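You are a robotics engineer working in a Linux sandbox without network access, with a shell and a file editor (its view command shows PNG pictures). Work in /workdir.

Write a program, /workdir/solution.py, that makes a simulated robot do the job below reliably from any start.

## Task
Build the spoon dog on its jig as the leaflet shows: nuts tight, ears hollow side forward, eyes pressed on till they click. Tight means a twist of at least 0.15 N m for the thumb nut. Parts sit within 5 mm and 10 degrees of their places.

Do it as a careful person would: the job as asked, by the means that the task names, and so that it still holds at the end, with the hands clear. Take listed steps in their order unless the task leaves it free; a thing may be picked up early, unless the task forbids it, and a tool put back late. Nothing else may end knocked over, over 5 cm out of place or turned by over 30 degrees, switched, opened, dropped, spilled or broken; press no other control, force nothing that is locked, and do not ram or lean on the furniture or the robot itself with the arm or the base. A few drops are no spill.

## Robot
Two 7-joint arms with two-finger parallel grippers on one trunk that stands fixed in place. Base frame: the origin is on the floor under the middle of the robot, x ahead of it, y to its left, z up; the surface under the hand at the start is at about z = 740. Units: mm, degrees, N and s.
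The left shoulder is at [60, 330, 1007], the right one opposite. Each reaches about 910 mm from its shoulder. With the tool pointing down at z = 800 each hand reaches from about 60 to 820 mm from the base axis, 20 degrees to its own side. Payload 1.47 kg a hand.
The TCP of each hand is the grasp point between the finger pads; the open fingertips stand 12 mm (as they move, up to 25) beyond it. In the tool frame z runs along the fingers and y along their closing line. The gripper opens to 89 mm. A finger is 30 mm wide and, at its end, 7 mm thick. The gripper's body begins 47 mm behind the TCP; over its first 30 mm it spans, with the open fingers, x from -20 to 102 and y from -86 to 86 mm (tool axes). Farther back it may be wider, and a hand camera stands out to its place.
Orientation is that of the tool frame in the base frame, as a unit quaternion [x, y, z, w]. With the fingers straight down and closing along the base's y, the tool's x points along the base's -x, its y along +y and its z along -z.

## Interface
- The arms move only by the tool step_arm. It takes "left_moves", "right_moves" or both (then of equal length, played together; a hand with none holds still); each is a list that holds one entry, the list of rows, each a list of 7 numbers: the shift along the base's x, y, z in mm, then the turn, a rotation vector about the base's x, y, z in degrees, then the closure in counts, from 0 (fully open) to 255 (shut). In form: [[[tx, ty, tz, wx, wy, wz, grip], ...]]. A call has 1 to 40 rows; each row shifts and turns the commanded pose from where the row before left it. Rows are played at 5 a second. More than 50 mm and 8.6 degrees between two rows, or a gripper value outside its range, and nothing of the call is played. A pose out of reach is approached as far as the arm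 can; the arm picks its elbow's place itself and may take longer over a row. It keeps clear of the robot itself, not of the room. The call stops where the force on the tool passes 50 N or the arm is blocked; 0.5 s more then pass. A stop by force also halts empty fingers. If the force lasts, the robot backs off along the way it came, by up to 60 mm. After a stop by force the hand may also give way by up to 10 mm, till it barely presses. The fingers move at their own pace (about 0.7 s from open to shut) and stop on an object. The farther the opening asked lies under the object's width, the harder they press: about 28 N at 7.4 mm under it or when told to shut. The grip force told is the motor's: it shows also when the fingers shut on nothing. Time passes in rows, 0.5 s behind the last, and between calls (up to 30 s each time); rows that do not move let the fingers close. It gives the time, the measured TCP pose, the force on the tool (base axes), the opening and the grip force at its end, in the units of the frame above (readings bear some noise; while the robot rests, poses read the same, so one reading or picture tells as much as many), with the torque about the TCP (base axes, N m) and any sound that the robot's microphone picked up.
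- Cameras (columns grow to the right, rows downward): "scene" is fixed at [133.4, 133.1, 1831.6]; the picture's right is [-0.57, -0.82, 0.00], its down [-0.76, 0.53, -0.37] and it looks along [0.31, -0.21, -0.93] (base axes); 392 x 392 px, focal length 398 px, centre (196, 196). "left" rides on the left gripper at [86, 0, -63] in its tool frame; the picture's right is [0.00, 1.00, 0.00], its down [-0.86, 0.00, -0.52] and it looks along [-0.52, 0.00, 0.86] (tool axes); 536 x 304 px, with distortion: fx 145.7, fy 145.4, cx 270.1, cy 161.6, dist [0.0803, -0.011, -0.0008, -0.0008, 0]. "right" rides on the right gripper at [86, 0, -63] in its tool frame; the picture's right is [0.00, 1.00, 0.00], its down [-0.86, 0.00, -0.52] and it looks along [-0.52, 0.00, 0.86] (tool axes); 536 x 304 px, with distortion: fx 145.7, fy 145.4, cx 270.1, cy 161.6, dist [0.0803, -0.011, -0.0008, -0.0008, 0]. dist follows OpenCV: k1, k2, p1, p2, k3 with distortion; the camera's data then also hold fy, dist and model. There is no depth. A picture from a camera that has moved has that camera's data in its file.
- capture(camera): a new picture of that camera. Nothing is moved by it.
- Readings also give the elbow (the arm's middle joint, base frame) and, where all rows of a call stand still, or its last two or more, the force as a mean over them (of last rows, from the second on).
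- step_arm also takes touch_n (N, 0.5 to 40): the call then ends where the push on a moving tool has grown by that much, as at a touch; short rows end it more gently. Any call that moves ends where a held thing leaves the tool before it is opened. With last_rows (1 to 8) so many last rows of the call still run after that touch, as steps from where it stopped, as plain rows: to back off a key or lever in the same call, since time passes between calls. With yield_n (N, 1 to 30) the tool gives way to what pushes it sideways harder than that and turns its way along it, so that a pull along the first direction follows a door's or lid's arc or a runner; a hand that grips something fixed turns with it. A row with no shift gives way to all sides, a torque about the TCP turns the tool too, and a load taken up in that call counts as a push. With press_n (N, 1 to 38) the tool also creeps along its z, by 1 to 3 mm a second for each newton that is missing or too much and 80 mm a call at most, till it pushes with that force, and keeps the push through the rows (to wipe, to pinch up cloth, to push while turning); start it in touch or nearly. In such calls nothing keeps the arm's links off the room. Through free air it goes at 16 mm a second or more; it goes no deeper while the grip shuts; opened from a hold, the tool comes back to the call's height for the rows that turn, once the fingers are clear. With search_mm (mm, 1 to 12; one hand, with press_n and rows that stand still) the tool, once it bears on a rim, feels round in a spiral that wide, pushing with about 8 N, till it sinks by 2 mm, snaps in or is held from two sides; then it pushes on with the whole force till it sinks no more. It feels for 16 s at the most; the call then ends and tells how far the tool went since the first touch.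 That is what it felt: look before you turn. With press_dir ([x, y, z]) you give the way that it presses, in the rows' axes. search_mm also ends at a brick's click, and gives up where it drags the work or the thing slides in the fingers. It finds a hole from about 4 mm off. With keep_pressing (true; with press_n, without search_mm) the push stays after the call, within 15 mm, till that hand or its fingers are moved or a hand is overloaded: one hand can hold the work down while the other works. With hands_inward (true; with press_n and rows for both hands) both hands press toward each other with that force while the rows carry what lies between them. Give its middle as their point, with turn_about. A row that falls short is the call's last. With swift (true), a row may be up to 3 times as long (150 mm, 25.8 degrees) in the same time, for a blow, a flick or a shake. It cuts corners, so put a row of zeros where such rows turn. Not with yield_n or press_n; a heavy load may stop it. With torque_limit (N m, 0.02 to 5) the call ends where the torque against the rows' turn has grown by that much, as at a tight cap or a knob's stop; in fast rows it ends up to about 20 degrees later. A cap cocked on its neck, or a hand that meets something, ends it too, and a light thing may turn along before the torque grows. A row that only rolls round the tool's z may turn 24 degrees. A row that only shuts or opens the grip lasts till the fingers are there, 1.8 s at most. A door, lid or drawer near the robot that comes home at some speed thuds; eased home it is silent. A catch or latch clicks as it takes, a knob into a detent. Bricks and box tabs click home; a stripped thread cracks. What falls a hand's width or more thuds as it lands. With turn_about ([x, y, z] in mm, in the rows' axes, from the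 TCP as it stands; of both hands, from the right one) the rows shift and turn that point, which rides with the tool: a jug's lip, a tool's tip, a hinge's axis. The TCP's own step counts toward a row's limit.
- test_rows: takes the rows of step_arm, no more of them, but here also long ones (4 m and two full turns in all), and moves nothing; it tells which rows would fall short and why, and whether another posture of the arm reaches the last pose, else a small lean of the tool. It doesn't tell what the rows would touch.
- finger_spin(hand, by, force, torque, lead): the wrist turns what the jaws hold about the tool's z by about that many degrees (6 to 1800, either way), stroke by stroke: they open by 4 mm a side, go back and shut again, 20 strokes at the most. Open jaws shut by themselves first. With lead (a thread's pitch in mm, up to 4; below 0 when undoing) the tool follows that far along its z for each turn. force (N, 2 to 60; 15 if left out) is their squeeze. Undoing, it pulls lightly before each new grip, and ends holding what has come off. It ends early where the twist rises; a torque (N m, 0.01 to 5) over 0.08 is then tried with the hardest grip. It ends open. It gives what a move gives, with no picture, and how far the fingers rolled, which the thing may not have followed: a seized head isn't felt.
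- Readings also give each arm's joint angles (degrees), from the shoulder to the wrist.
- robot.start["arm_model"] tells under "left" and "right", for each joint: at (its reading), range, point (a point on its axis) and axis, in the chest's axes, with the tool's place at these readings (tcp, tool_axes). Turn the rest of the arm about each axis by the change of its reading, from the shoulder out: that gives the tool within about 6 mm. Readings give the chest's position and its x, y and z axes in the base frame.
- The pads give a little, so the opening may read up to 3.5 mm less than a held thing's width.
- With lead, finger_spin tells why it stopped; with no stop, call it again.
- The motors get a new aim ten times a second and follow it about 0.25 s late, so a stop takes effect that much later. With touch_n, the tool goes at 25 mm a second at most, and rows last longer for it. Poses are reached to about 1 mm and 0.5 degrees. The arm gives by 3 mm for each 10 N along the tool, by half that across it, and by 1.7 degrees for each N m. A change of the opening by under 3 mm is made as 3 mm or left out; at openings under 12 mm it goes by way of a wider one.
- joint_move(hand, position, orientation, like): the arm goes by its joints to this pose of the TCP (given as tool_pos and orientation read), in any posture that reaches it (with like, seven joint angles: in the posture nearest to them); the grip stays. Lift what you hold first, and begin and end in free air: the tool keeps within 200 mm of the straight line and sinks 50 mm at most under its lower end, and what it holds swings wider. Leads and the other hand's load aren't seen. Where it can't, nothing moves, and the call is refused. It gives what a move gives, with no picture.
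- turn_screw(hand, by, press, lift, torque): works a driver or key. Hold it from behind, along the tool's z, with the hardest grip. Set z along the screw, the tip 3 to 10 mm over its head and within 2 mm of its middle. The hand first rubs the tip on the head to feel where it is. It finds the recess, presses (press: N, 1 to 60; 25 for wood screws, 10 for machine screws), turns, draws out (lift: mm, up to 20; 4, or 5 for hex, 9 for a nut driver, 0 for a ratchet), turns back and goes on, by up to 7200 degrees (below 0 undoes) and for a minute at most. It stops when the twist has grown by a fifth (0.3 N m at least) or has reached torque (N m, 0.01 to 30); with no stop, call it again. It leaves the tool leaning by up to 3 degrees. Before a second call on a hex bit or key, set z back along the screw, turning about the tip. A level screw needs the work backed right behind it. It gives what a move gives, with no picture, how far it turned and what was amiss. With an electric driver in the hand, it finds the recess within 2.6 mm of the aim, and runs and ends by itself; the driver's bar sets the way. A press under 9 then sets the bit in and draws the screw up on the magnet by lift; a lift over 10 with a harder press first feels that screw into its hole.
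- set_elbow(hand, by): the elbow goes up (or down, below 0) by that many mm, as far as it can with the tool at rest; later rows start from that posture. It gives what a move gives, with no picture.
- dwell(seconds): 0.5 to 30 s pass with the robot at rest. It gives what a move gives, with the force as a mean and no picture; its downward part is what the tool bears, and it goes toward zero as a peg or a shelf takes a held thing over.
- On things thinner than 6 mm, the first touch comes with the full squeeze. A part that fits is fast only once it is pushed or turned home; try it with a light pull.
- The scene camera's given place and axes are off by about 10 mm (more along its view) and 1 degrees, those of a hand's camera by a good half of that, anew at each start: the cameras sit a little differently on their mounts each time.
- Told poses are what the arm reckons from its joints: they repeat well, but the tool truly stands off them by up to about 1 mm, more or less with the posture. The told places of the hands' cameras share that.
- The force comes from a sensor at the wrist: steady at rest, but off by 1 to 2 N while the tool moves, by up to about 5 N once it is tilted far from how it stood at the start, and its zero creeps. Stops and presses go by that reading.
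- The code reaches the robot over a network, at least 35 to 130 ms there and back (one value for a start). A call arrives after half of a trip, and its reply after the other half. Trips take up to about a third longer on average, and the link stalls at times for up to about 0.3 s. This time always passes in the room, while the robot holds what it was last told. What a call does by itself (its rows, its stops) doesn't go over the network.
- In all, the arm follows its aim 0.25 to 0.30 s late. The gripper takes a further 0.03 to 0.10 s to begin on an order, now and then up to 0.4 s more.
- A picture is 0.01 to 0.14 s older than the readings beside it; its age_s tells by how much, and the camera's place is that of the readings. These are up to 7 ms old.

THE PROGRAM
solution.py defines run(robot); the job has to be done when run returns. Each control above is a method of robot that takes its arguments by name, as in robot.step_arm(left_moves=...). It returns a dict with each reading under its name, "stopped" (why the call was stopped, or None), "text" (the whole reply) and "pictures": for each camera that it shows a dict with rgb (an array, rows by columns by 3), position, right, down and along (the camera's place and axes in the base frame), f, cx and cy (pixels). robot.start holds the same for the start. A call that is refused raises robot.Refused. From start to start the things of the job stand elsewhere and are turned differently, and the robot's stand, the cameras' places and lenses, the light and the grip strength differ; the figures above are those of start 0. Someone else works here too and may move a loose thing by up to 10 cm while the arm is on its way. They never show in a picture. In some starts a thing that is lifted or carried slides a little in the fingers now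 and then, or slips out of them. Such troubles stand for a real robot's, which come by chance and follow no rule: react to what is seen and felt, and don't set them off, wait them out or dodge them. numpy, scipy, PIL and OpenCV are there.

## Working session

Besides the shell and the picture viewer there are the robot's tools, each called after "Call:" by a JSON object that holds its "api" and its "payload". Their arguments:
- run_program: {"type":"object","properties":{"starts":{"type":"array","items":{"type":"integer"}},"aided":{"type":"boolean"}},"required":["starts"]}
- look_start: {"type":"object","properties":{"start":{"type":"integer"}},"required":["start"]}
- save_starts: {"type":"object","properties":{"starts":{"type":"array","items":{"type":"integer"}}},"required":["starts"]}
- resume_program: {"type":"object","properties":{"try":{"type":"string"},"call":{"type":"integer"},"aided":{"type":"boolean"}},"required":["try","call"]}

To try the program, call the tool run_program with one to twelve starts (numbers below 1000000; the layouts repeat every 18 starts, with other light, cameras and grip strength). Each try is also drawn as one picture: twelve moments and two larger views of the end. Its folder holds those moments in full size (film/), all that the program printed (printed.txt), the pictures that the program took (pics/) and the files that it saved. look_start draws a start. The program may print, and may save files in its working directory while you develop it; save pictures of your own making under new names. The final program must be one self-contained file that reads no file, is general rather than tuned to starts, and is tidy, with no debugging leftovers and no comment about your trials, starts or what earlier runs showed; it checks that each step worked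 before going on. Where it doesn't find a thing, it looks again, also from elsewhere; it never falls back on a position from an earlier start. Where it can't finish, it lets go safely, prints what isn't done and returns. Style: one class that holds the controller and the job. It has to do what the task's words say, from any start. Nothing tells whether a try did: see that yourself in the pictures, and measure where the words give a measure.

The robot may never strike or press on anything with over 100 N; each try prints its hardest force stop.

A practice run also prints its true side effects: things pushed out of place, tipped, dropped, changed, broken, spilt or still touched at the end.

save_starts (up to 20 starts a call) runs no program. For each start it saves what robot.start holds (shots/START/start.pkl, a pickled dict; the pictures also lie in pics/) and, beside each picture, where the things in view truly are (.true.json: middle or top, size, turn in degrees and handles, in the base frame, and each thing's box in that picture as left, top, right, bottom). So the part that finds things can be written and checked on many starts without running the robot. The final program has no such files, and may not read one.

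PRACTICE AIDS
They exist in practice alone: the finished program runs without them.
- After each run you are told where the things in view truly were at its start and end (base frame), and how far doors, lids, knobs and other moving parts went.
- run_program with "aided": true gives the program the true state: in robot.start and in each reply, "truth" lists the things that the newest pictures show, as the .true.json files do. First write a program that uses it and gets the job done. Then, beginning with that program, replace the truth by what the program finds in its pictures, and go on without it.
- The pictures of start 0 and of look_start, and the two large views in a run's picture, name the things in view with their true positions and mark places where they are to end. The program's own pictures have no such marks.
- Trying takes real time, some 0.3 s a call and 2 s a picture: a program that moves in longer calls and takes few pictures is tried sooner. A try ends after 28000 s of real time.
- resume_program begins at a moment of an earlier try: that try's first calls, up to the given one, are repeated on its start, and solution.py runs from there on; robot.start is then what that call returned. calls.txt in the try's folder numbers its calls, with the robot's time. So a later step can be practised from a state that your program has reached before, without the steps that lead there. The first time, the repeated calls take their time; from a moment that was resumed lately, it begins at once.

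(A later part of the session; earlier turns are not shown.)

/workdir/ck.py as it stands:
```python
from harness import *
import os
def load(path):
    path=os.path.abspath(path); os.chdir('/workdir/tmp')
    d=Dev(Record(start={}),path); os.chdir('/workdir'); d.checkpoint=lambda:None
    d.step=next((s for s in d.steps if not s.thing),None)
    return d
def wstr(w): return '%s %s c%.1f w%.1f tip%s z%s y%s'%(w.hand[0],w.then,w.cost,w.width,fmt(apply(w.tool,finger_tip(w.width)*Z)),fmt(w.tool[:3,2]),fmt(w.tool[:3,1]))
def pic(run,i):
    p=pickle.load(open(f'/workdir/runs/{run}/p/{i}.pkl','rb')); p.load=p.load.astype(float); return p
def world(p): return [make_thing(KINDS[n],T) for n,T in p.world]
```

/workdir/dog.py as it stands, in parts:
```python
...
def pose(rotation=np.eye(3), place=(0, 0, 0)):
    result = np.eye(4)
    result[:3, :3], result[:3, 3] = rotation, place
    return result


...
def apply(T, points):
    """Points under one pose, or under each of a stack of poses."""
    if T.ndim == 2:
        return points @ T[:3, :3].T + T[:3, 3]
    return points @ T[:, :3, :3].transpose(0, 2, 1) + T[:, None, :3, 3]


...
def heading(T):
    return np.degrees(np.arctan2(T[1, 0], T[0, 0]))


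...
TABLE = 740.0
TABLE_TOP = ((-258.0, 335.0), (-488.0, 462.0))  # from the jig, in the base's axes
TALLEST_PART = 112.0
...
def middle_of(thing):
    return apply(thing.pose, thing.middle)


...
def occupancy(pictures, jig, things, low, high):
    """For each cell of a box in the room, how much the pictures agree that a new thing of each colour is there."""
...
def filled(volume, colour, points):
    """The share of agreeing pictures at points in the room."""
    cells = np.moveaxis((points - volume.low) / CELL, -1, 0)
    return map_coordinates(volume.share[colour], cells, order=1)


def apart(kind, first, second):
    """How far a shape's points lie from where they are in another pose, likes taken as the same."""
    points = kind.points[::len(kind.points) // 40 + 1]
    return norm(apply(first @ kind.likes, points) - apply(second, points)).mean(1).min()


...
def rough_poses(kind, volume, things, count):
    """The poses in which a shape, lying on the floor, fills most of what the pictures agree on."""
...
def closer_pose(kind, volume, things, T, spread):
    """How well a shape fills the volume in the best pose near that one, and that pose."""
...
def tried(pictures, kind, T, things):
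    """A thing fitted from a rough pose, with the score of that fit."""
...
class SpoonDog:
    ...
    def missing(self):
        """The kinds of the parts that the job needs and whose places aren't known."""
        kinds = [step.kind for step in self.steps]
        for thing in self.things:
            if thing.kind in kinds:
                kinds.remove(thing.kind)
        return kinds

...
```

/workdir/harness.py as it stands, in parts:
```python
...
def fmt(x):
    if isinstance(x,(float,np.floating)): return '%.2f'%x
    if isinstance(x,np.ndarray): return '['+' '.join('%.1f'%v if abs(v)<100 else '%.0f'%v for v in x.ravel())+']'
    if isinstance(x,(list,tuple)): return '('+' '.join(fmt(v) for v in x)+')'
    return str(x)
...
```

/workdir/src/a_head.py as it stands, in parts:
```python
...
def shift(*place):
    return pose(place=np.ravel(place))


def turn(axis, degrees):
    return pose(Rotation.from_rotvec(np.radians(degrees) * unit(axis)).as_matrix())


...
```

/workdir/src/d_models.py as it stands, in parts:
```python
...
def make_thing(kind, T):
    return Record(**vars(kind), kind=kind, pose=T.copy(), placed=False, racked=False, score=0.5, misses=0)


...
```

View /workdir/tmp/v.png

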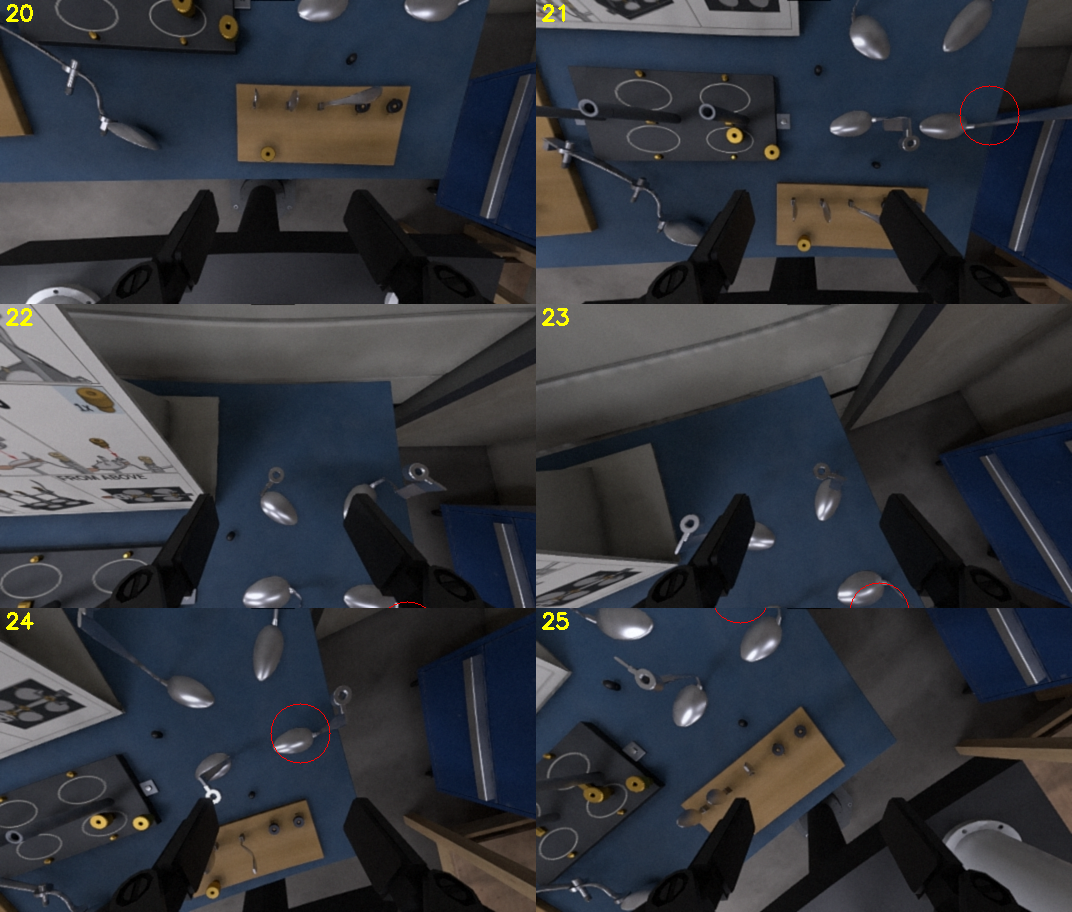

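```bash
cd /workdir; export OPENBLAS_NUM_THREADS=1 OMP_NUM_THREADS=1; cat > tmp/q2.py <<'EOF'
from ck import *
import dog
run='033_start44'
d=load(f'runs/{run}/c90.pkl')
pics=[pic(run,i) for i in range(14,26)]
for p in pics: p.mounts=d.mounts
print([(x['name'],np.round(x['centre']),x.get('turn')) for x in pics[-2].truth if 'leg' in x['name']])
known=[t for t in d.things]
kind=d.missing()[0]; print([k.name for k in d.missing()])
(x0, x1), (y0, y1) = TABLE_TOP
corner = d.jig.pose[:3, 3] * [1, 1, 0] + TABLE * Z
print(corner+(x0,y0,0),corner+(x1,y1,0))
t0=time.time()
vol=occupancy(pics,d.jig,known,corner + (x0 - 8, y0 - 8, -2),corner + (x1, y1 + 8, TALLEST_PART+4)); print(time.time()-t0)
for T in rough_poses(kind,vol,known,6):
    t=tried(pics,kind,T,known); print(fmt(middle_of(t)),fmt(t.pose[2,:3]),heading(t.pose),t.score, filled(vol,0,apply(T,kind.points)).mean())
print(time.time()-t0)
import cv2
im=np.hstack([vol.share[0].max(2),vol.share[0][:,:,20:].max(2)])
cv2.imwrite('tmp/v.png',cv2.resize(np.uint8(im[::-1,::-1].clip(0,1)*255),None,fx=1.5,fy=1.5))
EOF
./py tmp/q2.py; cat src/j_job.py
```

```text
[('right hind leg', array([ 558., -126.,  791.]), None), ('left hind leg', array([ 704., -263.,  795.]), None), ('right front leg', array([ 692., -139.,  791.]), None), ('left front leg', array([ 569., -267.,  795.]), None)]
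['left front leg']
[ 312.3 -334.7  740. ] [905.3 615.3 740. ]
2.4048705101013184
[551 -269 795] [-0.0 0.0 1.0] 64.99531299476993 0.18427570187908138 0.64627844
[543 -264 795] [0.0 0.0 1.0] 13.798528530769909 0.1414479373772215 0.6191658
[534 -269 798] [0.2 -0.3 0.9] 91.8649987211169 0.1469974760831845 0.60811
[544 -253 795] [-0.0 -0.0 1.0] -17.22223872103745 0.09031179562209689 0.57541573
[541 -265 798] [-0.1 -0.2 1.0] 97.68242528784731 0.18949199347484658 0.5760533
[539 -234 795] [0.0 0.0 1.0] -50.59285691354116 0.12116328657906603 0.50446254
3.2992501258850098

    # ------------------------------------------------------------ taking and leaving things

    def side_views(self, hand, base, away):
        """Two tool poses beside the given one that show what is before the fingers from different sides."""
        offsets = np.array(list(itertools.product((-50, -25, 0), (-45, -25, 0, 25, 45), (0, 25, 55))), float)
        moves = offsets @ np.array([base[:3, 0], base[:3, 1], away])
        tools = np.array([shift(move * share) @ base for move in moves for share in (0.25, 0.5, 0.75, 1)] + [base])
        clear = self.tool_room(hand, tools)
        joints, awkward = inverse(self.arms[hand], np.concatenate([tools[3::4], [base]]))
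        fine = (clear[:-1].reshape(-1, 4).min(1) > min(12, clear[-1] - 2)) & np.isfinite(awkward[:-1])
        fine &= np.abs(joints[:-1] - joints[-1]).max(1) < 60
        if not fine.any():
            return base, base
        return [tools[3::4][np.where(fine, offsets @ [-0.6, side, -0.4], -np.inf).argmax()] for side in (1, -1)]

    def come_up_to(self, hand, target, away, short):
        """Brings the tool to that many mm short of a pose, by way of places that show it from different sides.
        Returns the pictures from these places."""
        near, base = shift(away * short) @ target, shift(away * (short + 25)) @ target
        if np.isinf(inverse(self.arms[hand], base[None])[1][0]):
            base = near
        first, second = self.side_views(hand, base, away)
        self.travel(hand, first, 2)
        pictures = [self.picture(hand)]
        for way in ((base, second), (base, near)):
            self.line(hand, *way, stride=20.0, rest=2)
            pictures.append(self.picture(hand))
        return pictures

    def beside(self, thing):
        """All else that may hide a thing from a camera, the fingers that hold something included."""
        fingers = [make_thing(make_kind("fingers", finger_mesh(self.gap(hand)), 9.0), self.tool(hand))
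                   for hand in HANDS if self.held[hand]]
        return [each for each in self.things if each is not thing] + fingers

    def locate(self, pictures, thing, T):
        """The pose, near the given one, that a loose or held thing has in close pictures."""
        seen = make_thing(thing.kind, T)
        level = stands(seen) and not self.holder(thing)
        doubt = np.array([2.5, 2.5, 1.5, *((0.4, 0.4, 2.5) if level else (3, 3, 4))])
        if len(thing.likes) > 1 and not level:
            doubt[3:] = 8
        score = fit(pictures, seen, doubt, self.beside(thing), rounds=4)
        self.note("locate", thing.name, score, "was", thing.score, untwist(inv(T) @ seen.pose) * [1, 1, 1, 57.3, 57.3, 57.3])
        if score < min(0.33, 0.6 * thing.score):
            raise Lost(thing, f"the {thing.name} isn't where it was")
        if len(thing.likes) > 1:
            lean = Rotation.align_vectors(seen.pose[:3, 2], T[:3, 2])[0].as_matrix()
            return pose(lean @ T[:3, :3], middle_of(seen)) @ shift(-thing.middle)
        return seen.pose

    def take(self, thing, way, T):
        """Closes a hand on a thing that has about that pose."""
        hand, giver, tip = way.hand, self.holder(thing), finger_tip(way.width)
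        self.set_gap(hand, opening(way.width))
        points = apply(inv(way.tool), thing.points)
        depth = tip - points[(np.abs(points[:, 0]) < 20) & (np.abs(points[:, 1]) < way.width / 2 + 12), 2].min()
        short = min(depth, 40) + 10
        T = self.locate(self.come_up_to(hand, T @ way.tool, -(T @ way.tool)[:3, 2], short), thing, T)
        target = over_floor(T @ way.tool, way.width, self.things) if way.low else T @ way.tool
        if not giver:
            thing.pose, near = T, around(self.obstacles(hand, thing), target[:3, 3])
            if self.room(target[None], opening(way.width), near)[0] < -1.5:
                raise Trouble(f"no room for the fingers at the {thing.name}")
        self.line(hand, target @ shift(0, 0, 5 - short), stride=5.0)
        if way.low:
            self.feel(hand, target @ shift(0, 0, 5), 3.0, 1.5)
        else:
            self.feel(hand, target, 5.0, 4.0)
        self.note("at grasp", thing.name, (inv(target) @ self.tool(hand))[:3, 3])
        if (inv(target) @ self.tool(hand))[2, 3] < -2.5:
            self.line(hand, self.tool(hand) @ shift(0, 0, -short))
            raise Lost(thing, f"the fingers met something at the {thing.name}")
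        self.set_gap(hand, 0.0)
        self.note("closed", self.gap(hand), "for", way.width, self.readings[hand + "_ft_force"])
        least = way.width - 4.5 if len(thing.likes) > 1 and way.then != "put down" else 0.8
        if not least < self.gap(hand) < way.width + 3.2:
            self.let_go(hand, short, way.width)
            raise Lost(thing, f"the fingers didn't close on the {thing.name}")
        in_hand = inv(self.tool(hand)) @ T
        thing.in_hand = shift(0, -apply(in_hand, way.centre)[1], 0) @ in_hand
        width = thing.width if giver else None
        thing.width, thing.centre, thing.gap, thing.misses = way.width, way.centre, self.gap(hand), 0
        self.held[hand], thing.pose, thing.down = thing, self.tool(hand) @ thing.in_hand, -self.tool(hand)[2, :3]
        if giver:
            self.let_go(giver, 50, width)

    def let_go(self, hand, distance, width):
        """Opens the fingers and draws them back."""
        self.held[hand] = None
        self.set_gap(hand, opening(width))
        backs = [self.tool(hand) @ shift(0, 0, -length) for length in (distance, distance / 2, 12)]
        reached = np.isfinite(inverse(self.arms[hand], np.array(backs), self.joints(hand))[1])
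        self.line(hand, backs[reached.argmax() if reached.any() else -1], stride=8.0)

    def lift(self, hand):
        """Raises what a hand has just taken: straight out of a rest, else slantwise away from what is near it."""
        thing = self.held[hand]
        ways = [Z] + [unit(turn(Z, yaw)[:3, 0] + rise * Z) for rise in (1.2, 0.4) for yaw in range(0, 360, 45)]
        lengths = (8, 13, 18, 24, 30, 37, 45)[2 * thing.racked:]
        tools = np.array([shift(way * length) @ self.tool(hand) for way in ways for length in lengths])
        clear = self.tool_room(hand, tools).reshape(len(ways), -1).clip(None, 12)
        free = clear[0].min() > 6 and clear[0, 2:].min() > 10
        worth = clear.min(1) + 0.4 * clear[:, -1] + 2 * (np.arange(len(ways)) == 0)
        best = 0 if free or thing.racked else worth.argmax()
        self.note("lift", best, clear[0].min(), clear[best].min(), clear[best, -1])
        thing.racked = False
        self.line(hand, shift(ways[best] * (18 if free else 45)) @ self.tool(hand), stride=6.0)

    def watch(self, hand):
        """The other hand's pictures of what a hand holds, from sides square to its own camera's."""
        thing, pictures = self.held[hand], []
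        points = apply(thing.in_hand, thinned(thing.points, thing.radius))
        sides_seen = [unit((self.tool(hand) @ MOUNT)[:3, 3] - middle_of(thing))]

        def dislike(tools, sides):
            eyes = (inv(self.tool(hand)) @ tools @ MOUNT)[:, None, None, :3, 3]
            sights = points[:, None] + unit(eyes - points[:, None]) * np.vstack([5, 12, 22, 35, 55, 80, 110])
            screened = hand_distance(sights.reshape(-1, 3), self.gap(hand)).reshape(sights.shape[:3]).min(2) < 0
            return 6 * screened.mean(1) + 5 * ((sides @ np.transpose(sides_seen)) ** 2).sum(1)

        self.set_gap(other(hand), 60.0)
        for _ in range(2):
            with contextlib.suppress(Blocked):
                pictures.append(self.look_at(other(hand), middle_of(thing), 115 + 0.6 * thing.radius, dislike))
                sides_seen.append(unit(camera(pictures[-1])[:3, 3] - middle_of(thing)))
                self.note("watch", sides_seen[-1] * 10, norm(camera(pictures[-1])[:3, 3] - middle_of(thing)), "own", sides_seen[0] * 10)
        self.park(other(hand))
        return pictures

    def measure_hold(self, hand, own, watched):
        """Fits the pose that a thing has in the hand, where it may have slid, to that hand's own pictures and the
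        other hand's; returns how far it was off."""
        thing, tool = self.held[hand], self.tool(hand)
        pictures = [Record(**{**vars(picture), "told": tool, "load": picture.load[:0]}) for picture in own] + watched
        axes, others = tool @ shift(apply(thing.in_hand, thing.centre)), self.beside(thing)

        def refit(T, doubt=(0.8, 0.5, 0.8, 1.5, 2, 1.5)):
            guess = make_thing(thing.kind, T)
            guess.score = fit(pictures, guess, np.array(doubt), others, axes, rounds=4)
            return guess

        seen = refit(thing.pose)
        self.note("  first fit", seen.score)
        for drop, swing in sorted(itertools.product((0, 7, 14, 21), (0, -10, 10, -20, 20, -30, 30)), key=norm):
            slide = shift(drop * thing.down) @ turn(Y, np.degrees(swing / max(thing.radius, 40)))
            guess = refit(axes @ slide @ inv(axes) @ thing.pose, (1.5, 0.6, 3, 2.5, 7 if thing.radius > 12 else 3, 4))
            if guess.score > max(1.1 * seen.score, seen.score + max(guess.marks, 25) ** -0.5):
                seen = refit(guess.pose)
            if seen.score > 0.5 or not watched:
                break
        change = apart(thing.kind, seen.pose, thing.pose)
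        self.note("in hand", thing.name, drop, swing, seen.score, seen.marks,
                  apply(inv(tool) @ seen.pose, thing.centre) - apply(thing.in_hand, thing.centre), untwist(inv(tool) @ seen.pose @ inv(thing.in_hand))[3:] * 57.3)
        if seen.score < 0.3:
            thing.misses += 1
            raise Trouble(f"the {thing.name} can't be made out in the fingers")
        thing.pose, thing.in_hand = seen.pose, inv(tool) @ seen.pose
        thing.misses += 0.4 * (change > 3)
        return change

    def set_aside(self, hand, goal):
        """Sets what a hand holds down on the table, from a little above."""
        thing = self.held[hand]
        target = goal @ inv(thing.in_hand)
        self.line(hand, shift(0, 0, 12) @ target, stride=6.0)
        self.feel(hand, shift(0, 0, -4) @ target, 3.0, 1.5)
        self.note("set down", thing.name, (inv(goal) @ thing.pose)[:3, 3])
        self.let_go(hand, 40, thing.width)
        if not (stands(thing) and thing.pose[2, 2] > 0):
            self.look_closely(thing)

    def put_down(self, hand):
        """Feels what a hand holds down onto the table, however it may sit in the fingers."""
        thing = self.held[hand]
        self.park(other(hand))
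        turns = np.array([facing((0, 0, 0), 0, lean) @ turn(Z, roll) for lean in (0, 25, 50)
                          for roll in range(0, 360, 90 if lean else 360)])
        riding = np.concatenate([apply(thing.in_hand, thing.points), hand_points(round(self.gap(hand)))])
        turns[:, 2, 3] = 30 - apply(turns, riding)[..., 2].min(1)
        points = thinned(self.obstacles(hand, with_other=False), 8.0)
        for goals in self.places_aside(thing, turns @ thing.in_hand):
            tools = goals @ inv(thing.in_hand)
            cost = self.posture_cost(hand, tools, points)[0] + apply(goals, thing.middle[None])[:, 0, 2] / 6
            cost[(self.tool_room(hand, tools) < 10) | (self.tool_room(hand, shift(0, 0, -22) @ tools) < 5)] = np.inf
            if np.isfinite(cost).any():
                self.travel(hand, tools[cost.argmin()])
                self.feel(hand, shift(0, 0, -60) @ self.tool(hand), 3.0, 3.0)
                return self.let_go(hand, 60, thing.width + 15)
        raise Trouble(f"no room to put the {thing.name} down")

    def carry_out(self, way):
        """Does the next move of a plan: takes its thing, sets it down or passes it on."""
        hand, thing = way.hand, way.thing
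        self.note("way", thing.name, hand, way.then, way.cost, "width", way.width, "tip", apply(way.tool, finger_tip(way.width) * Z),
                  "z", way.tool[:3, 2], "leans", [round(angle((T @ way.tool)[:3, 2], -Z)) for T in way.poses])
        self.park(other(hand))
        if not self.held[hand]:
            self.take(thing, way, way.poses[0])
            thing.misses = MOST_MISSES * (way.then == "put down")
            return self.lift(hand)
        halt = way.meeting if way.then == "pass" else shift(0, 0, 30) @ way.poses[-1]
        self.travel(hand, halt @ inv(thing.in_hand), 2)
        if self.measure_hold(hand, [self.picture(hand)], self.watch(hand)) > 3:
            return
        if way.then == "pass":
            self.take(thing, way.taker, thing.pose)
        else:
            self.set_aside(hand, way.poses[-1])

    # ------------------------------------------------------------ mounting

    def align(self, pictures, support):
        """Fits the pose that a support has for the hand that took the pictures, and carries the dog along."""
        before, turns = support.pose, [1.0, 1.0, 3.0]
        if support.kind is not SKULL:
            support.pose = pose(self.jig.pose[:3, :3], middle_of(support)) @ shift(-support.middle)
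            turns = [0.03, 0.03, 0.1]
        score = fit(pictures, support, np.array([1.8, 1.8, 1.2, *turns]),
                    [each for each in self.things if each not in self.held.values()], rounds=4)
        change = shift(middle_of(support) - apply(before, support.middle))
        self.note("align", support.name, score, support.marks, untwist(inv(before) @ support.pose) * [1, 1, 1, 57.3, 57.3, 57.3])
        if score < 0.22:
            support.pose = before
            raise Trouble(f"the {support.name} isn't as it should be")
        for thing in self.things:
            if thing is not support and support.kind is not SKULL and (thing.placed or thing is self.jig):
                thing.pose = change @ thing.pose

    def agree_on(self, pictures, support):
        """Shifts pictures so that they show a support where it is known to be."""
        for picture in pictures:
            seen = make_thing(support.kind, support.pose)
            score = fit([picture], seen, np.array([1.2, 1.2, 1.2, 0.02, 0.02, 0.02]), self.beside(support))
            self.note("  agree", score, seen.marks, middle_of(support) - middle_of(seen))
            if score > 0.25:
                picture.told = shift(middle_of(support) - middle_of(seen)) @ picture.told
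< truncated lines 250-307 >
...rees) @ inv(axis) @ tool for degrees in turns]
        self.play(hand, rows_along([tool, *tools], self.grip[hand], 2.0) + self.still(hand))
        tool = self.tool(hand)
        stopped = self.feel(hand, shift(0, 0, 4.5) @ tool, 2.2, 1.0)
        self.play(hand, self.still(hand, 4))
        rise, pull = self.tool(hand)[2, 3] - tool[2, 3], hanging - self.force(hand)[2]
        self.note("  thread", stopped, rise, pull)
        if pull > 1.0:
            self.feel(hand, shift(0, 0, -1) @ tool, pull, 1.0)
        return pull > 1.0 or stopped and rise < 3

    def insert(self, hand, step, goal):
        """Puts the held part on its seat, or as far as it goes by hand, from just over it."""
        over = shift(0, 0, step.entry + 14) @ goal @ inv(self.held[hand].in_hand)
        try:
            self.line(hand, over, shift(0, 0, -10) @ over, stride=2.5, rest=4)
            hanging = self.force(hand)[2]
            if not self.find_way_in(hand, step, goal) or step.finish == "rest" and not self.lower(hand, step, goal):
                raise Trouble(f"the {step.name} stays {self.off_seat(hand, goal)[2]:.1f} mm off its seat")
            if step.finish == "screw" and not self.start_thread(hand, hanging):
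                raise Trouble(f"the {step.name}'s thread hasn't caught")
        except Trouble:
            self.line(hand, shift(0, 0, over[2, 3] - self.tool(hand)[2, 3]) @ self.tool(hand), stride=5.0)
            raise

    def tighten(self, hand):
        """Spins a nut down its stud and tells whether it got tight."""
        for _ in range(5):
            reply = self.call("finger_spin", hand=hand, by=1800, force=20, torque=NUT_TORQUE, lead=PITCH)
            self.grip[hand] = counts(self.gap(hand))
            self.note("spin", reply.get("fingers rolled"), self.tool(hand)[:3, 3])
            if "torque asked for" in (reply["stopped"] or ""):
                return True
            if self.gap(hand) < 10:
                break
        return False

    def tighten_again(self, nut):
        """Goes back to a nut on its stud, spins it on and tells whether it got tight."""
        ways = [way for hand in HANDS for way in self.cheapest(hand, nut, False, nut.pose @ nut.likes, True)]
        if not ways:
            return False
        way = min(ways, key=lambda way: way.cost)
        target = way.poses[0] @ way.tool
        self.park(other(way.hand))
        self.set_gap(way.hand, opening(way.width))
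        pictures = self.come_up_to(way.hand, target, Z, 30)
        fits = [make_thing(NUT, shift(0, 0, rise) @ nut.pose) for rise in (0, 4, 8)]
        seen = max(fits, key=lambda each: fit(pictures, each, np.array([2, 2, 2, 0.5, 0.5, 1]), self.beside(nut)))
        self.feel(way.hand, shift(middle_of(seen) - middle_of(nut)) @ target, 5.0, 3.0)
        self.set_gap(way.hand, 0.0)
        tight = self.tighten(way.hand)
        self.let_go(way.hand, 35, way.width)
        return tight

    def press_till_click(self, hand, forces):
        """Presses ever harder, and gives way to the sideways force, which would cock an eye on its pin."""
        start, zero, given = self.tool(hand)[2, 3], self.force(hand), np.zeros(2)
        for force in forces:
            if not self.clicked() and start - self.tool(hand)[2, 3] < 3:
                aside = 0.7 * (self.force(hand) - zero)[:2].clip(-4, 4)
                self.press(hand, force, aside=aside)
                given += aside
                self.note("press", force, self.tool(hand)[2, 3] - start, self.force(hand) - zero)
        self.press(hand, 5, 12, -given)
        self.note("eased", self.tool(hand)[2, 3] - start, self.readings[hand + "_ft_force"])

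    def press_from_above(self, eye):
        """Presses an eye that sits on its pin home with the shut fingers' tips."""
        top = middle_of(eye) + (eye.middle[2] + finger_tip(0)) * Z
        tools, choices = np.array([facing(top, yaw) for yaw in range(0, 360, 15)]), []
        for hand in HANDS:
            points = self.obstacles(hand, eye, with_other=False)
            awkward = self.posture_cost(hand, shift(0, 0, 25) @ tools, thinned(points, 12.0))[0]
            awkward -= self.room(tools, 0, around(points, top)).clip(None, 3)
            choices.append((awkward.min(), hand, tools[awkward.argmin()]))
        _, hand, target = min(choices, key=lambda choice: choice[0])
        self.park(other(hand))
        self.set_gap(hand, 0.0)
        self.travel(hand, shift(0, 0, 25) @ target)
        self.line(hand, shift(0, 0, 8) @ target, stride=5.0)
        if self.feel(hand, shift(0, 0, -3) @ target, 3.0, 1.0):
            self.note("tips", self.tool(hand)[:3, 3] - target[:3, 3])
            self.press_till_click(hand, (15, 22, 28, 33, 38, 38))
        self.line(hand, shift(0, 0, 30) @ target, stride=6.0)
        self.set_gap(hand, 20.0)

    def clicked(self):
        """Whether an eye was heard to click on, and not to pop off since."""
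        heard = " ".join(self.sounds)
        return max(heard.rfind("snap"), heard.rfind("click")) > heard.rfind("pop")

    def mount(self, step, way):
        """Puts the part that a hand holds in its place, lets go and checks the result. Tells if it did: a part
        that has moved much in the fingers needs a new plan."""
        hand, thing, support = way.hand, way.thing, self.find(step.support)
        self.park(other(hand))
        like = inv(support.pose @ step.seat) @ way.poses[-1]
        pictures = self.come_up_to(hand, way.poses[-1] @ inv(thing.in_hand), Z, step.entry + 20)
        self.align(pictures, support)
        change = self.measure_hold(hand, pictures, self.agree_on(self.watch(hand), support))
        self.sounds, goal = [], support.pose @ step.seat @ like
        if len(thing.likes) > 1:
            goal = goal @ turn(Z, heading(inv(goal) @ thing.pose) * goal[2, 2])
        if change > 8 or change > 2.5 and not self.cheapest(hand, thing, False, goal[None], step.finish == "screw"):
            return False
        self.insert(hand, step, goal)
        if step.finish == "click":
            self.press_till_click(hand, (12, 18, 23, 28))
        self.held[hand], thing.placed, step.thing = None, True, thing
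        step.fast = self.tighten(hand) if step.finish == "screw" else step.finish == "rest" or self.clicked()
        thing.pose = support.pose @ step.seat
        self.let_go(hand, 35, thing.width)
        base, pictures = self.tool(hand), []
        for view in self.side_views(hand, base, Z):
            self.line(hand, base, view, rest=2)
            pictures.append(self.picture(hand))
        self.check(step, pictures)
        return True

    def shown_in_place(self, step, pictures):
        """How well the pictures bear out that a step's part is on its seat."""
        seen, others = make_thing(step.kind, step.thing.pose), [each for each in self.things if each is not step.thing]
        pivot = shift(seen.pose[:3, 3] + Z * (POST_TOP + 10) * (step.seat[2, 3] < 0))
        score = fit(pictures, seen, np.array([1.0, 1.0, 2.0, 2.5, 2.5, 2.5]), others, pivot, rounds=4)
        self.note("inspect", step.name, score, seen.marks, middle_of(seen) - middle_of(step.thing), untwist(inv(step.thing.pose) @ seen.pose)[3:] * 57.3)
        return score

    def check(self, step, pictures):
        """Makes sure that a step's part is in its place and fast. One that isn't to be seen there is looked for;
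        if it is nowhere else and was felt or heard to go home, it is taken to be hidden in its place."""
        thing = step.thing
        if self.shown_in_place(step, pictures) < 0.42 and self.shown_in_place(step, self.views_of(thing)) < 0.42:
            self.things.remove(thing)
            self.doubted.append(thing)
            try:
                self.recover(thing)
            finally:
                self.doubted.remove(thing)
                if thing.kind in self.missing() and (step.fast or step.finish == "click"):
                    self.things.append(thing)
            if thing not in self.things:
                step.thing = None
                raise Trouble(f"the {step.name} has come off")
            print(f"The {step.name} can't be made out in its place.")
        if step.finish == "click" and not step.fast:
            self.press_from_above(thing)
            step.fast = self.clicked()
        if step.finish == "screw" and not step.fast:
            step.fast = self.tighten_again(thing)
        if not step.fast:
            if step.finish == "click":
                thing.pose, thing.placed, thing.racked, step.thing = shift(0, 0, 1.2) @ thing.pose, False, True, None
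            raise Trouble(f"the {step.name} isn't fast")

    # ------------------------------------------------------------ the job

    def way_aside(self, thing):
        for rests in (usual_rests(thing), thing.rests):
            ways = list(itertools.islice(self.ways_aside(thing, rests), 3))
            if ways:
                return min(ways, key=lambda way: way.cost)
        raise Trouble(f"no way to set the {thing.name} aside")

    def way_to_clear(self, step):
        """The next move in setting aside what a hand holds to no purpose, or what lies where the dog is to stand."""
        things = [thing for thing in self.held.values() if thing and thing.kind is not step.kind]
        if not any(self.held.values()) and step in self.steps[:5]:
            things = [thing for thing in self.loose(NUT) + self.loose(EYE) if on_slab(middle_of(thing), self.jig, -4)]
        for thing in things:
            with contextlib.suppress(Trouble):
                return self.way_aside(thing)
        return None

    def loose(self, kind):
        return [thing for thing in self.things if thing.kind is kind and not thing.placed]

    def recover(self, thing):
        """Looks for a thing that has gone from its place, and closely at all that turns up."""
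        known = list(self.things)
        self.search([thing.kind], near=middle_of(thing))
        for found in [each for each in self.things if each not in known and each.grips and not each.racked]:
            self.look_closely(found)

    def fell_in_place(self, step, thing):
        """Whether a part that was lost over its seat has come down on it."""
        seat = make_thing(step.kind, self.find(step.support).pose @ step.seat)
        if thing.kind is not step.kind or norm((middle_of(seat) - middle_of(thing))[:2]) > 35:
            return False
        pictures, fits = self.views_of(seat), []
        for rise in (0, step.entry / 2, step.entry):
            fits.append(make_thing(step.kind, shift(0, 0, rise) @ seat.pose))
            fits[-1].score = fit(pictures, fits[-1], np.array([1.5, 1.5, 2, 4, 4, 6]), self.things, rounds=4)
        seen = max(fits, key=lambda each: each.score)
        self.note("fell in place?", [(each.score, apart(step.kind, each.pose, seat.pose)) for each in fits])
        if seen.score < 0.45 or (seen.pose - seat.pose)[2, 3] < -2.5:
            return False
        seen.racked = True
        self.things.append(seen)
        if apart(step.kind, seen.pose, seat.pose) < (step.entry if step.finish == "screw" else 3):
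            seen.pose, seen.placed, step.thing, step.fast = seat.pose, True, seen, step.finish == "rest"
        return True

    def next_way(self, step):
        """The next move toward a step's end."""
        for hand, thing in self.held.items():
            if thing and thing.misses >= MOST_MISSES:
                self.put_down(hand)
                raise Lost(thing, f"the {thing.name} was put down")
        if not self.loose(step.kind):
            self.recover(make_thing(step.kind, self.jig.pose))
        things = [thing for thing in self.loose(step.kind) if self.holder(thing)] or self.loose(step.kind)
        if not things:
            raise Trouble(f"no {step.kind.name} is to be seen")
        return self.way_to_clear(step) or self.plan(sorted(things, key=lambda thing: -thing.pose[2, 2]), step)

    def do(self, step):
        """Does one step of the leaflet, with new tries after mishaps."""
        mishaps, lost = [], None
        for _ in range(60):
            way = None
            try:
                if lost:
                    thing, lost = lost, None
                    if not self.fell_in_place(step, thing):
                        self.recover(thing)
                if step.thing:
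                    return self.check(step, [])
                way = self.next_way(step)
                if way.then != "mount" or not self.holder(way.thing):
                    self.carry_out(way)
                elif self.mount(step, way):
                    return
            except Trouble as trouble:
                self.note("TROUBLE", trouble)
                print(f"At the {step.name}: {trouble}.")
                mishaps.append(str(trouble))
                if isinstance(trouble, Lost) and not self.holder(trouble.thing):
                    lost = trouble.thing
                    self.things.remove(lost)
                for thing in filter(None, self.held.values()):
                    thing.misses += 1 if way else MOST_MISSES
                if way and ("slipped" not in mishaps[-1] or mishaps.count(mishaps[-1]) > 1):
                    self.shunned.append(way)
                if len(mishaps) > 16 or not way and mishaps.count(mishaps[-1]) > 2:
                    break
        raise Trouble(f"the {step.name} can't be mounted: {mishaps[-1] if mishaps else 'too many moves'}")

    def prepare(self):
        pictures = self.find_the_jig()
        self.calibrate_cameras(pictures)
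        self.search(self.missing(), pictures[6:])

    def last_look(self):
        """Checks once more the parts that no nut holds, and mounts again those that have come off."""
        for kinds in ((TAIL,), (EYE, EAR)):
            steps = [step for step in self.steps if step.kind in kinds]
            pictures = self.views_of(steps[0].thing, 150)
            for step in steps:
                if self.shown_in_place(step, pictures) < 0.42:
                    self.do(step)

    def withdraw(self):
        """Sets down what a hand still holds and takes both hands away from the work."""
        for hand in sorted(HANDS, key=lambda hand: not self.held[hand]):
            try:
                if self.held[hand]:
                    self.put_down(hand)
                self.park(hand)
            except Trouble as trouble:
                print(f"The {hand} hand stays where it is: {trouble}.")

    def build(self):
        try:
            self.prepare()
            for step in self.steps:
                self.do(step)
            self.last_look()
        except Exception as trouble:
            self.note("STOPPED", traceback.format_exc())
            print(f"Stopped: {trouble}.")
        self.withdraw()
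        left = [step.name for step in self.steps if not (step.thing and step.fast)]
        print("Not done: " + ", ".join(left) + "." if left else "The spoon dog is built.")
```

```bash
cd /workdir; export OPENBLAS_NUM_THREADS=1 OMP_NUM_THREADS=1; cat >> tmp/q2.py <<'EOF'
print([x for x in pics[-2].truth if x['name']=='left front leg'])
T0=rough_poses(kind,vol,known,6)[0]
pts=kind.points; bowl=pts[pts[:,2]<pts[:,2].min()+12].mean(0); print(bowl, len(pts), (pts[:,2]<pts[:,2].min()+14).mean())
c=apply(T0,bowl)
for yaw in range(0,360,15):
    T=shift(c)@turn(Z,yaw)@shift(-c)@T0
    spread = kind.points[np.unique(np.round(kind.points / (0.06 * kind.radius + 2)), axis=0, return_index=True)[1]]
    m,T=closer_pose(kind,vol,known,T,spread)
    t=tried(pics,kind,T,known); print(yaw,fmt(middle_of(t)),'%.0f %.2f %.2f'%(heading(t.pose),t.score,m))
EOF
./py tmp/q2.py | tail -26; sed -n 1,213p src/d_models.py | grep -n "RESTS\|def make_kind\|def make_thing\|TALLEST\|radius\|STEADY\|TABLE_TOP" ; cat src/a_head.py | grep -n "TALLEST\|TABLE"
```

```text
[{'name': 'left front leg', 'centre': [569.0, -267.0, 795.0], 'size': [78.0, 59.0, 110.0], 'yaw': -93.0, 'tilt': 0, 'foot_top_z': [740.0, 850.0]}]
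[-32.2 -30.8   4.6] 1133 0.6142983230361871
0 [560 -264 800] 83 0.21 0.69
15 [557 -267 800] 88 0.26 0.70
30 [558 -270 801] 87 0.18 0.70
45 [558 -272 803] 101 0.11 0.67
60 [566 -272 806] 117 0.09 0.61
75 [557 -278 795] 122 0.14 0.46
90 [560 -280 798] 130 0.07 0.44
105 [560 -281 802] 154 -0.14 0.42
120 [559 -278 803] -174 -0.09 0.40
135 [557 -265 802] -163 0.07 0.40
150 [572 -269 795] -130 0.14 0.40
165 [558 -265 800] -95 0.34 0.44
180 [562 -269 799] -95 0.39 0.49
195 [569 -268 795] -94 0.69 0.60
210 [569 -268 795] -94 0.69 0.61
225 [569 -268 795] -94 0.69 0.56
240 [562 -270 799] -94 0.45 0.52
255 [553 -265 801] -54 0.10 0.42
270 [560 -269 799] -26 0.10 0.40
285 [550 -262 795] 2 0.09 0.41
300 [547 -268 795] 13 0.11 0.48
315 [547 -272 795] 19 0.12 0.54
330 [546 -273 795] 39 0.16 0.59
345 [558 -264 801] 75 0.16 0.64
6:TABLE_TOP = ((-258.0, 335.0), (-488.0, 462.0))  # from the jig, in the base's axes
7:TALLEST_PART = 112.0
36:def make_kind(name, mesh, spacing=2.5, slab=None, grips=(), likes=(np.eye(4),), colour=STEEL, leaning=()):
41:    radius = np.sqrt(((points - middle) ** 2).sum(1).mean())
43:                  radius=radius, slab=slab, grips=grips, likes=likes, colour=colour,
47:def make_thing(kind, T):
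207:STEADY = (NUT, EYE, SPACER, *LEGS.values())  # the parts that stand upright on a broad base
```

```bash
cd /workdir; export OPENBLAS_NUM_THREADS=1 OMP_NUM_THREADS=1; cat > tmp/q3.py <<'EOF'
from ck import *
import dog
run='033_start44'
d=load(f'runs/{run}/c90.pkl')
pics=[pic(run,i) for i in range(14,26)]
for p in pics: p.mounts=d.mounts
known=[t for t in d.things]
kind=d.missing()[0]
(x0, x1), (y0, y1) = TABLE_TOP
corner = d.jig.pose[:3, 3] * [1, 1, 0] + TABLE * Z
vol=occupancy(pics,d.jig,known,corner + (x0 - 8, y0 - 8, -2),corner + (x1, y1 + 8, TALLEST_PART+4))
for n in (6,12,20):
    t0=time.time()
    ts=[tried(pics,kind,T,known) for T in rough_poses(kind,vol,known,n)]
    print(n,[round(t.score,2) for t in ts],time.time()-t0)
EOF
./py tmp/q3.py
```

```text
6 [np.float64(0.18), np.float64(0.14), np.float64(0.15), np.float64(0.09), np.float64(0.19), np.float64(0.12)] 0.8893153667449951
12 [np.float64(0.18), np.float64(0.14), np.float64(0.15), np.float64(0.09), np.float64(0.19), np.float64(0.12), np.float64(0.07), np.float64(0.12), np.float64(0.18), np.float64(0.05), np.float64(0.01), np.float64(0.2)] 1.4957008361816406
20 [np.float64(0.18), np.float64(0.14), np.float64(0.15), np.float64(0.09), np.float64(0.19), np.float64(0.12), np.float64(0.07), np.float64(0.12), np.float64(0.18), np.float64(0.05), np.float64(0.01), np.float64(0.2), np.float64(0.19), np.float64(0.17)] 1.9219200611114502
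```

```bash
cd /workdir; export OPENBLAS_NUM_THREADS=1 OMP_NUM_THREADS=1; cat >> tmp/q3.py <<'EOF'
print(len(kind.rests), kind.radius)
true=make_thing(kind,turn(Z,-94)); true.pose[:3,3]+=np.array([569,-268,795])-middle_of(true)
od=dog.distinct
def spy(kind,rated,count,least):
    r=sorted(rated,key=lambda g:-g[0])
    hits=[(i,round(float(v),2),round(apart(kind,T,true.pose),1)) for i,(v,T) in enumerate(r) if apart(kind,T,true.pose)<14]
    out=od(kind,rated,count,least)
    print(len(r),count,hits[:5],[round(apart(kind,T,true.pose)) for v,T in out])
    return out
dog.distinct=spy
rough_poses(kind,vol,known,6)
rough_poses(kind,vol,known,20)
EOF
./py tmp/q3.py | tail -5; sed -n 1,60p src/d_models.py; sed -n 150,213p src/d_models.py
```

```text
3 54.27112741588589
810 18 [] [42, 39, 56, 45, 74, 34, 45, 50, 74, 43, 26, 57, 44, 82, 87, 58, 68, 90]
18 6 [] [45, 41, 56, 36, 56, 39]
810 60 [] [42, 39, 56, 45, 74, 34, 45, 50, 74, 43, 26, 57, 44, 82, 87, 58, 68, 90, 75, 89, 90, 97, 93, 84, 89, 79, 93, 84, 85, 102, 87, 94, 95, 88, 93, 96, 102, 92, 87, 91, 90, 98, 95, 92, 94, 104, 95, 101, 96, 97, 97, 97, 97, 97, 103, 91, 113, 101, 100, 104]
60 20 [] [45, 41, 56, 36, 56, 39, 57, 36, 31, 74, 73, 43, 22, 40, 82, 85, 88, 68, 75, 82]


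# ---------------------------------------------------------------- the things

TABLE = 740.0
TABLE_TOP = ((-258.0, 335.0), (-488.0, 462.0))  # from the jig, in the base's axes
TALLEST_PART = 112.0
PLATE = ((-121.1, 147.2), (-64.5, 64.5))
FOOT_MARKS = [(x, y) for x in (-35.1, 75.0) for y in (-31.0, 31.0)]
SHOULDER, HIP, NECK = 0.0, 100.0, -54.0
POST_TOP = 87.4
STEEL, BRASS, BLACK = range(3)  # copper counts as brass
SPINS = [turn(Z, degrees) for degrees in range(0, 360, 15)]


def resting_poses(points, likes, leaning):
    """The poses in which a shape may come to lie on the plane z = 0: upright, then the lowest first."""
    hull = ConvexHull(points)
    corners, ups = points[hull.simplices] - points.mean(0), -hull.equations[:, :3]
    heights, facets = -(ups * corners[:, 0]).sum(1), np.arange(len(ups))
    shares = -(np.linalg.pinv(corners.transpose(0, 2, 1)) @ ups[..., None])[..., 0]
    onto = np.where(shares.min(1) > -1e-6, facets, hull.neighbors[facets, shares.argmin(1)])
    for _ in range(10):
        onto = onto[onto]
    chance = np.abs(np.linalg.det(corners)) / norm(corners.mean(1)) ** 3
    chosen = [Z]
    for facet in sorted(set(onto), key=lambda facet: heights[facet]):
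        like = likes[:, :3, :3] @ ups[facet]
        if angle(like[:, None], np.array(chosen)).min() > 13 \
                and chance[angle(like[:, None], ups[onto]).min(0) < 13].sum() > 0.02 * chance.sum():
            chosen.append(ups[facet])
    turns = [pose(Rotation.align_vectors(Z, up)[0].as_matrix()) for up in chosen[:7]] + list(leaning)
    return [shift(0, 0, -apply(T, points)[:, 2].min()) @ T for T in turns]


def make_kind(name, mesh, spacing=2.5, slab=None, grips=(), likes=(np.eye(4),), colour=STEEL, leaning=()):
    """What all things of one shape share. A slab is the extent of a level top that things may stand on;
    `likes` are the poses in which the shape looks the same."""
    points, likes = scatter(mesh, spacing), np.array(likes)
    middle = (points.min(0) + points.max(0)) / 2
    radius = np.sqrt(((points - middle) ** 2).sum(1).mean())
    return Record(name=name, mesh=mesh, points=points[points[:, 2] > 1] if slab else points, middle=middle,
                  radius=radius, slab=slab, grips=grips, likes=likes, colour=colour,
                  rests=resting_poses(points, likes, leaning) if grips else [])


def make_thing(kind, T):
    return Record(**vars(kind), kind=kind, pose=T.copy(), placed=False, racked=False, score=0.5, misses=0)


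def middle_of(thing):
    return apply(thing.pose, thing.middle)


def grip(start, end, closing, width, cost=0.0):
    """A line midway between two faces that the pads can close on."""
    return Record(line=np.linspace(start, end, 9), closing=unit(closing), width=width, cost=cost)


def chamfered_ring(outer, inner, z, chamfer=0.7):
    mesh = lathe([(7, 0), (13.9, 0), (13.9, 9), (23.2, 9), (23.2, 17), (21.1, 18), (7, 18)], closed=True)
    grips = [grip((0, 0, 9.5), (0, 0, 17), X, 23.0), grip((0, 0, 0.5), (0, 0, 8.5), X, 14.0, 0.5)]
    return make_kind("nut", mesh, 1.8, grips=grips, likes=SPINS, colour=BRASS)


def tail_kind():
    stations = [(0, 0, 0, 6.0), (0.2, 0, 16, 6.0), (1.7, 0, 25.3, 4.2), (9.3, 0, 36.1, 5.3), (14.9, 0, 44.2, 7.1),
                (20.6, 0, 54.5, 11.4), (23.7, 0, 63.2, 13.6), (24.7, 0, 73.5, 13.7), (23.7, 0, 83.6, 6.1)]
    grips = [grip((24.2, 0, 65), (24.2, 0, 81), X, 2.6), grip((23.7, 0, 63), (24.7, 0, 74), Y, 13.7, 1.0),
             grip((0, 0, 4), (0, 0, 18), X, 2.2, 2.0), grip((7, 0, 33), (17, 0, 48), (0.82, 0, -0.57), 2.4, 2.0),
             grip((0, 0, 2), (0, 0, 15), Y, 6.0, 2.5)]
    return make_kind("tail", strip(stations, 2.0), 1.8, grips=grips)


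def tongue_kind():
    mesh = join(moved(shift(-96.7, 0, 3.7) @ turn(X, 180), bowl(35.6, 21.9, 5.0)),
                chamfered_socket((12.7, 12.7), (6.8, 6.8), (0, 6.8)),
                strip([(-81, 0, 2.5, 4.8), (-45, 0, 1.9, 4.8), (-6, 0, 1.2, 5.4)], 1.8))
    grips = [grip((-5.5, 0, 2), (5.5, 0, 5), Y, 12.7), grip((0, -5, 3.4), (0, 5, 3.4), Z, 6.8, 2.0)]
    grips += [grip((x - 10, 0, 1.8), (x + 10, 0, 1.8), way, width, cost)
              for x, cost in ((-25, 3.2), (-60, 4.0)) for way, width in ((Y, 5.0), (Z, 2.0))]
    return make_kind("tongue", mesh, 1.8, grips=grips, colour=BRASS)


EYE_PINS = [(-47.5, side * 8.4, 7.7) for side in (-1, 1)]
EAR_SOCKETS = [(-25.8, side * 15.3, 16.2) for side in (-1, 1)]


def skull_kind():
    pins = [lathe([(7.9, 2), (7.9, z), (3.9, z), (3.9, 11.5), (2.5, 12.2)], x, y) for x, y, z in EYE_PINS]
    sockets = [chamfered_socket((6.2, 10.1), (3.8, 8.0), (-3.4, z), x, y, 0.9) for x, y, z in EAR_SOCKETS]
    mesh = join(moved(shift(-43.5, 0, -4.7), bowl(71.3, 42.6, 11.8)), *pins, *sockets,
                chamfered_socket((12.7, 12.7), (6.9, 6.9), (0, 8.1)), box((-17.5, -6.3), (-3.2, 3.2), (2.0, 4.4)),
                lathe([(5, -3), (9.6, -0.7), (9.6, 2.9), (3.9, 5.5)], -76.2))
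    grips = [grip((-4, 0, 1.5), (5.5, 0, 6.5), Y, 12.7), grip((-52, 0, -4), (-36, 0, -4), Y, 42.6, 2.5),
             grip((0, -5, 4), (0, 5, 4), Z, 8.1, 2.0)]
    return make_kind("skull", mesh, 2.0, grips=grips)


def eye_kind():
    dome = [(11.6 * np.cos(rise), 7.2 + 5.9 * np.sin(rise)) for rise in np.radians([0, 20, 40, 60, 80])]
    return make_kind("eye", lathe([(11.5, 0), *dome]), 1.3, grips=[grip((0, 0, 1), (0, 0, 7.5), X, 11.6)], likes=SPINS,
                     colour=BLACK)


def ear_kind():
    mesh = join(moved(shift(-1.6, 0, 36.1) @ turn(Y, 90), bowl(41.8, 25.8, 7.2, wall=0.8)),
                box((-1.1, 1.1), (-3.1, 3.1), (0, 17.1)))
    grips = [grip((1.9, 0, 33), (1.9, 0, 43), X, 7.0), grip((-1.2, 0, 29), (-1.2, 0, 37), Y, 26.0, 2.0),
             grip((0, 0, 2), (0, 0, 13), X, 2.2, 3.0), grip((0, 0, 1), (0, 0, 12), Y, 6.2, 2.5)]
    return make_kind("ear", mesh, 1.6, grips=grips)


JIG, LEAFLET, SPOON_BOARD, FITTINGS_BOARD = jig_kind(), leaflet_kind(), spoon_board_kind(), fittings_board_kind()
SPINE, SPACER, NUT, TAIL, TONGUE = spine_kind(), spacer_kind(), nut_kind(), tail_kind(), tongue_kind()
SKULL, EYE, EAR = skull_kind(), eye_kind(), ear_kind()
LEGS = {(hind, left): leg_kind(hind, left) for left in (False, True) for hind in (False, True)}
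STEADY = (NUT, EYE, SPACER, *LEGS.values())  # the parts that stand upright on a broad base

# Where the boards' rests hold their parts, and how these may lean there.
RACKS = [(SPOON_BOARD, TONGUE, shift(70, 0, 16), [-0.5]), (SPOON_BOARD, SKULL, shift(65.5, -95, 23), [0])]
RACKS += [(FITTINGS_BOARD, kind, shift(x, 30, 2.4), [6, 0, -6])
          for kind, x in ((TAIL, -0.5), (EAR, -50.3), (EAR, -100.3))]
RACKS += [(FITTINGS_BOARD, SPACER, shift(x, 30, 6.3), [0]) for x in (60, 105)]
```

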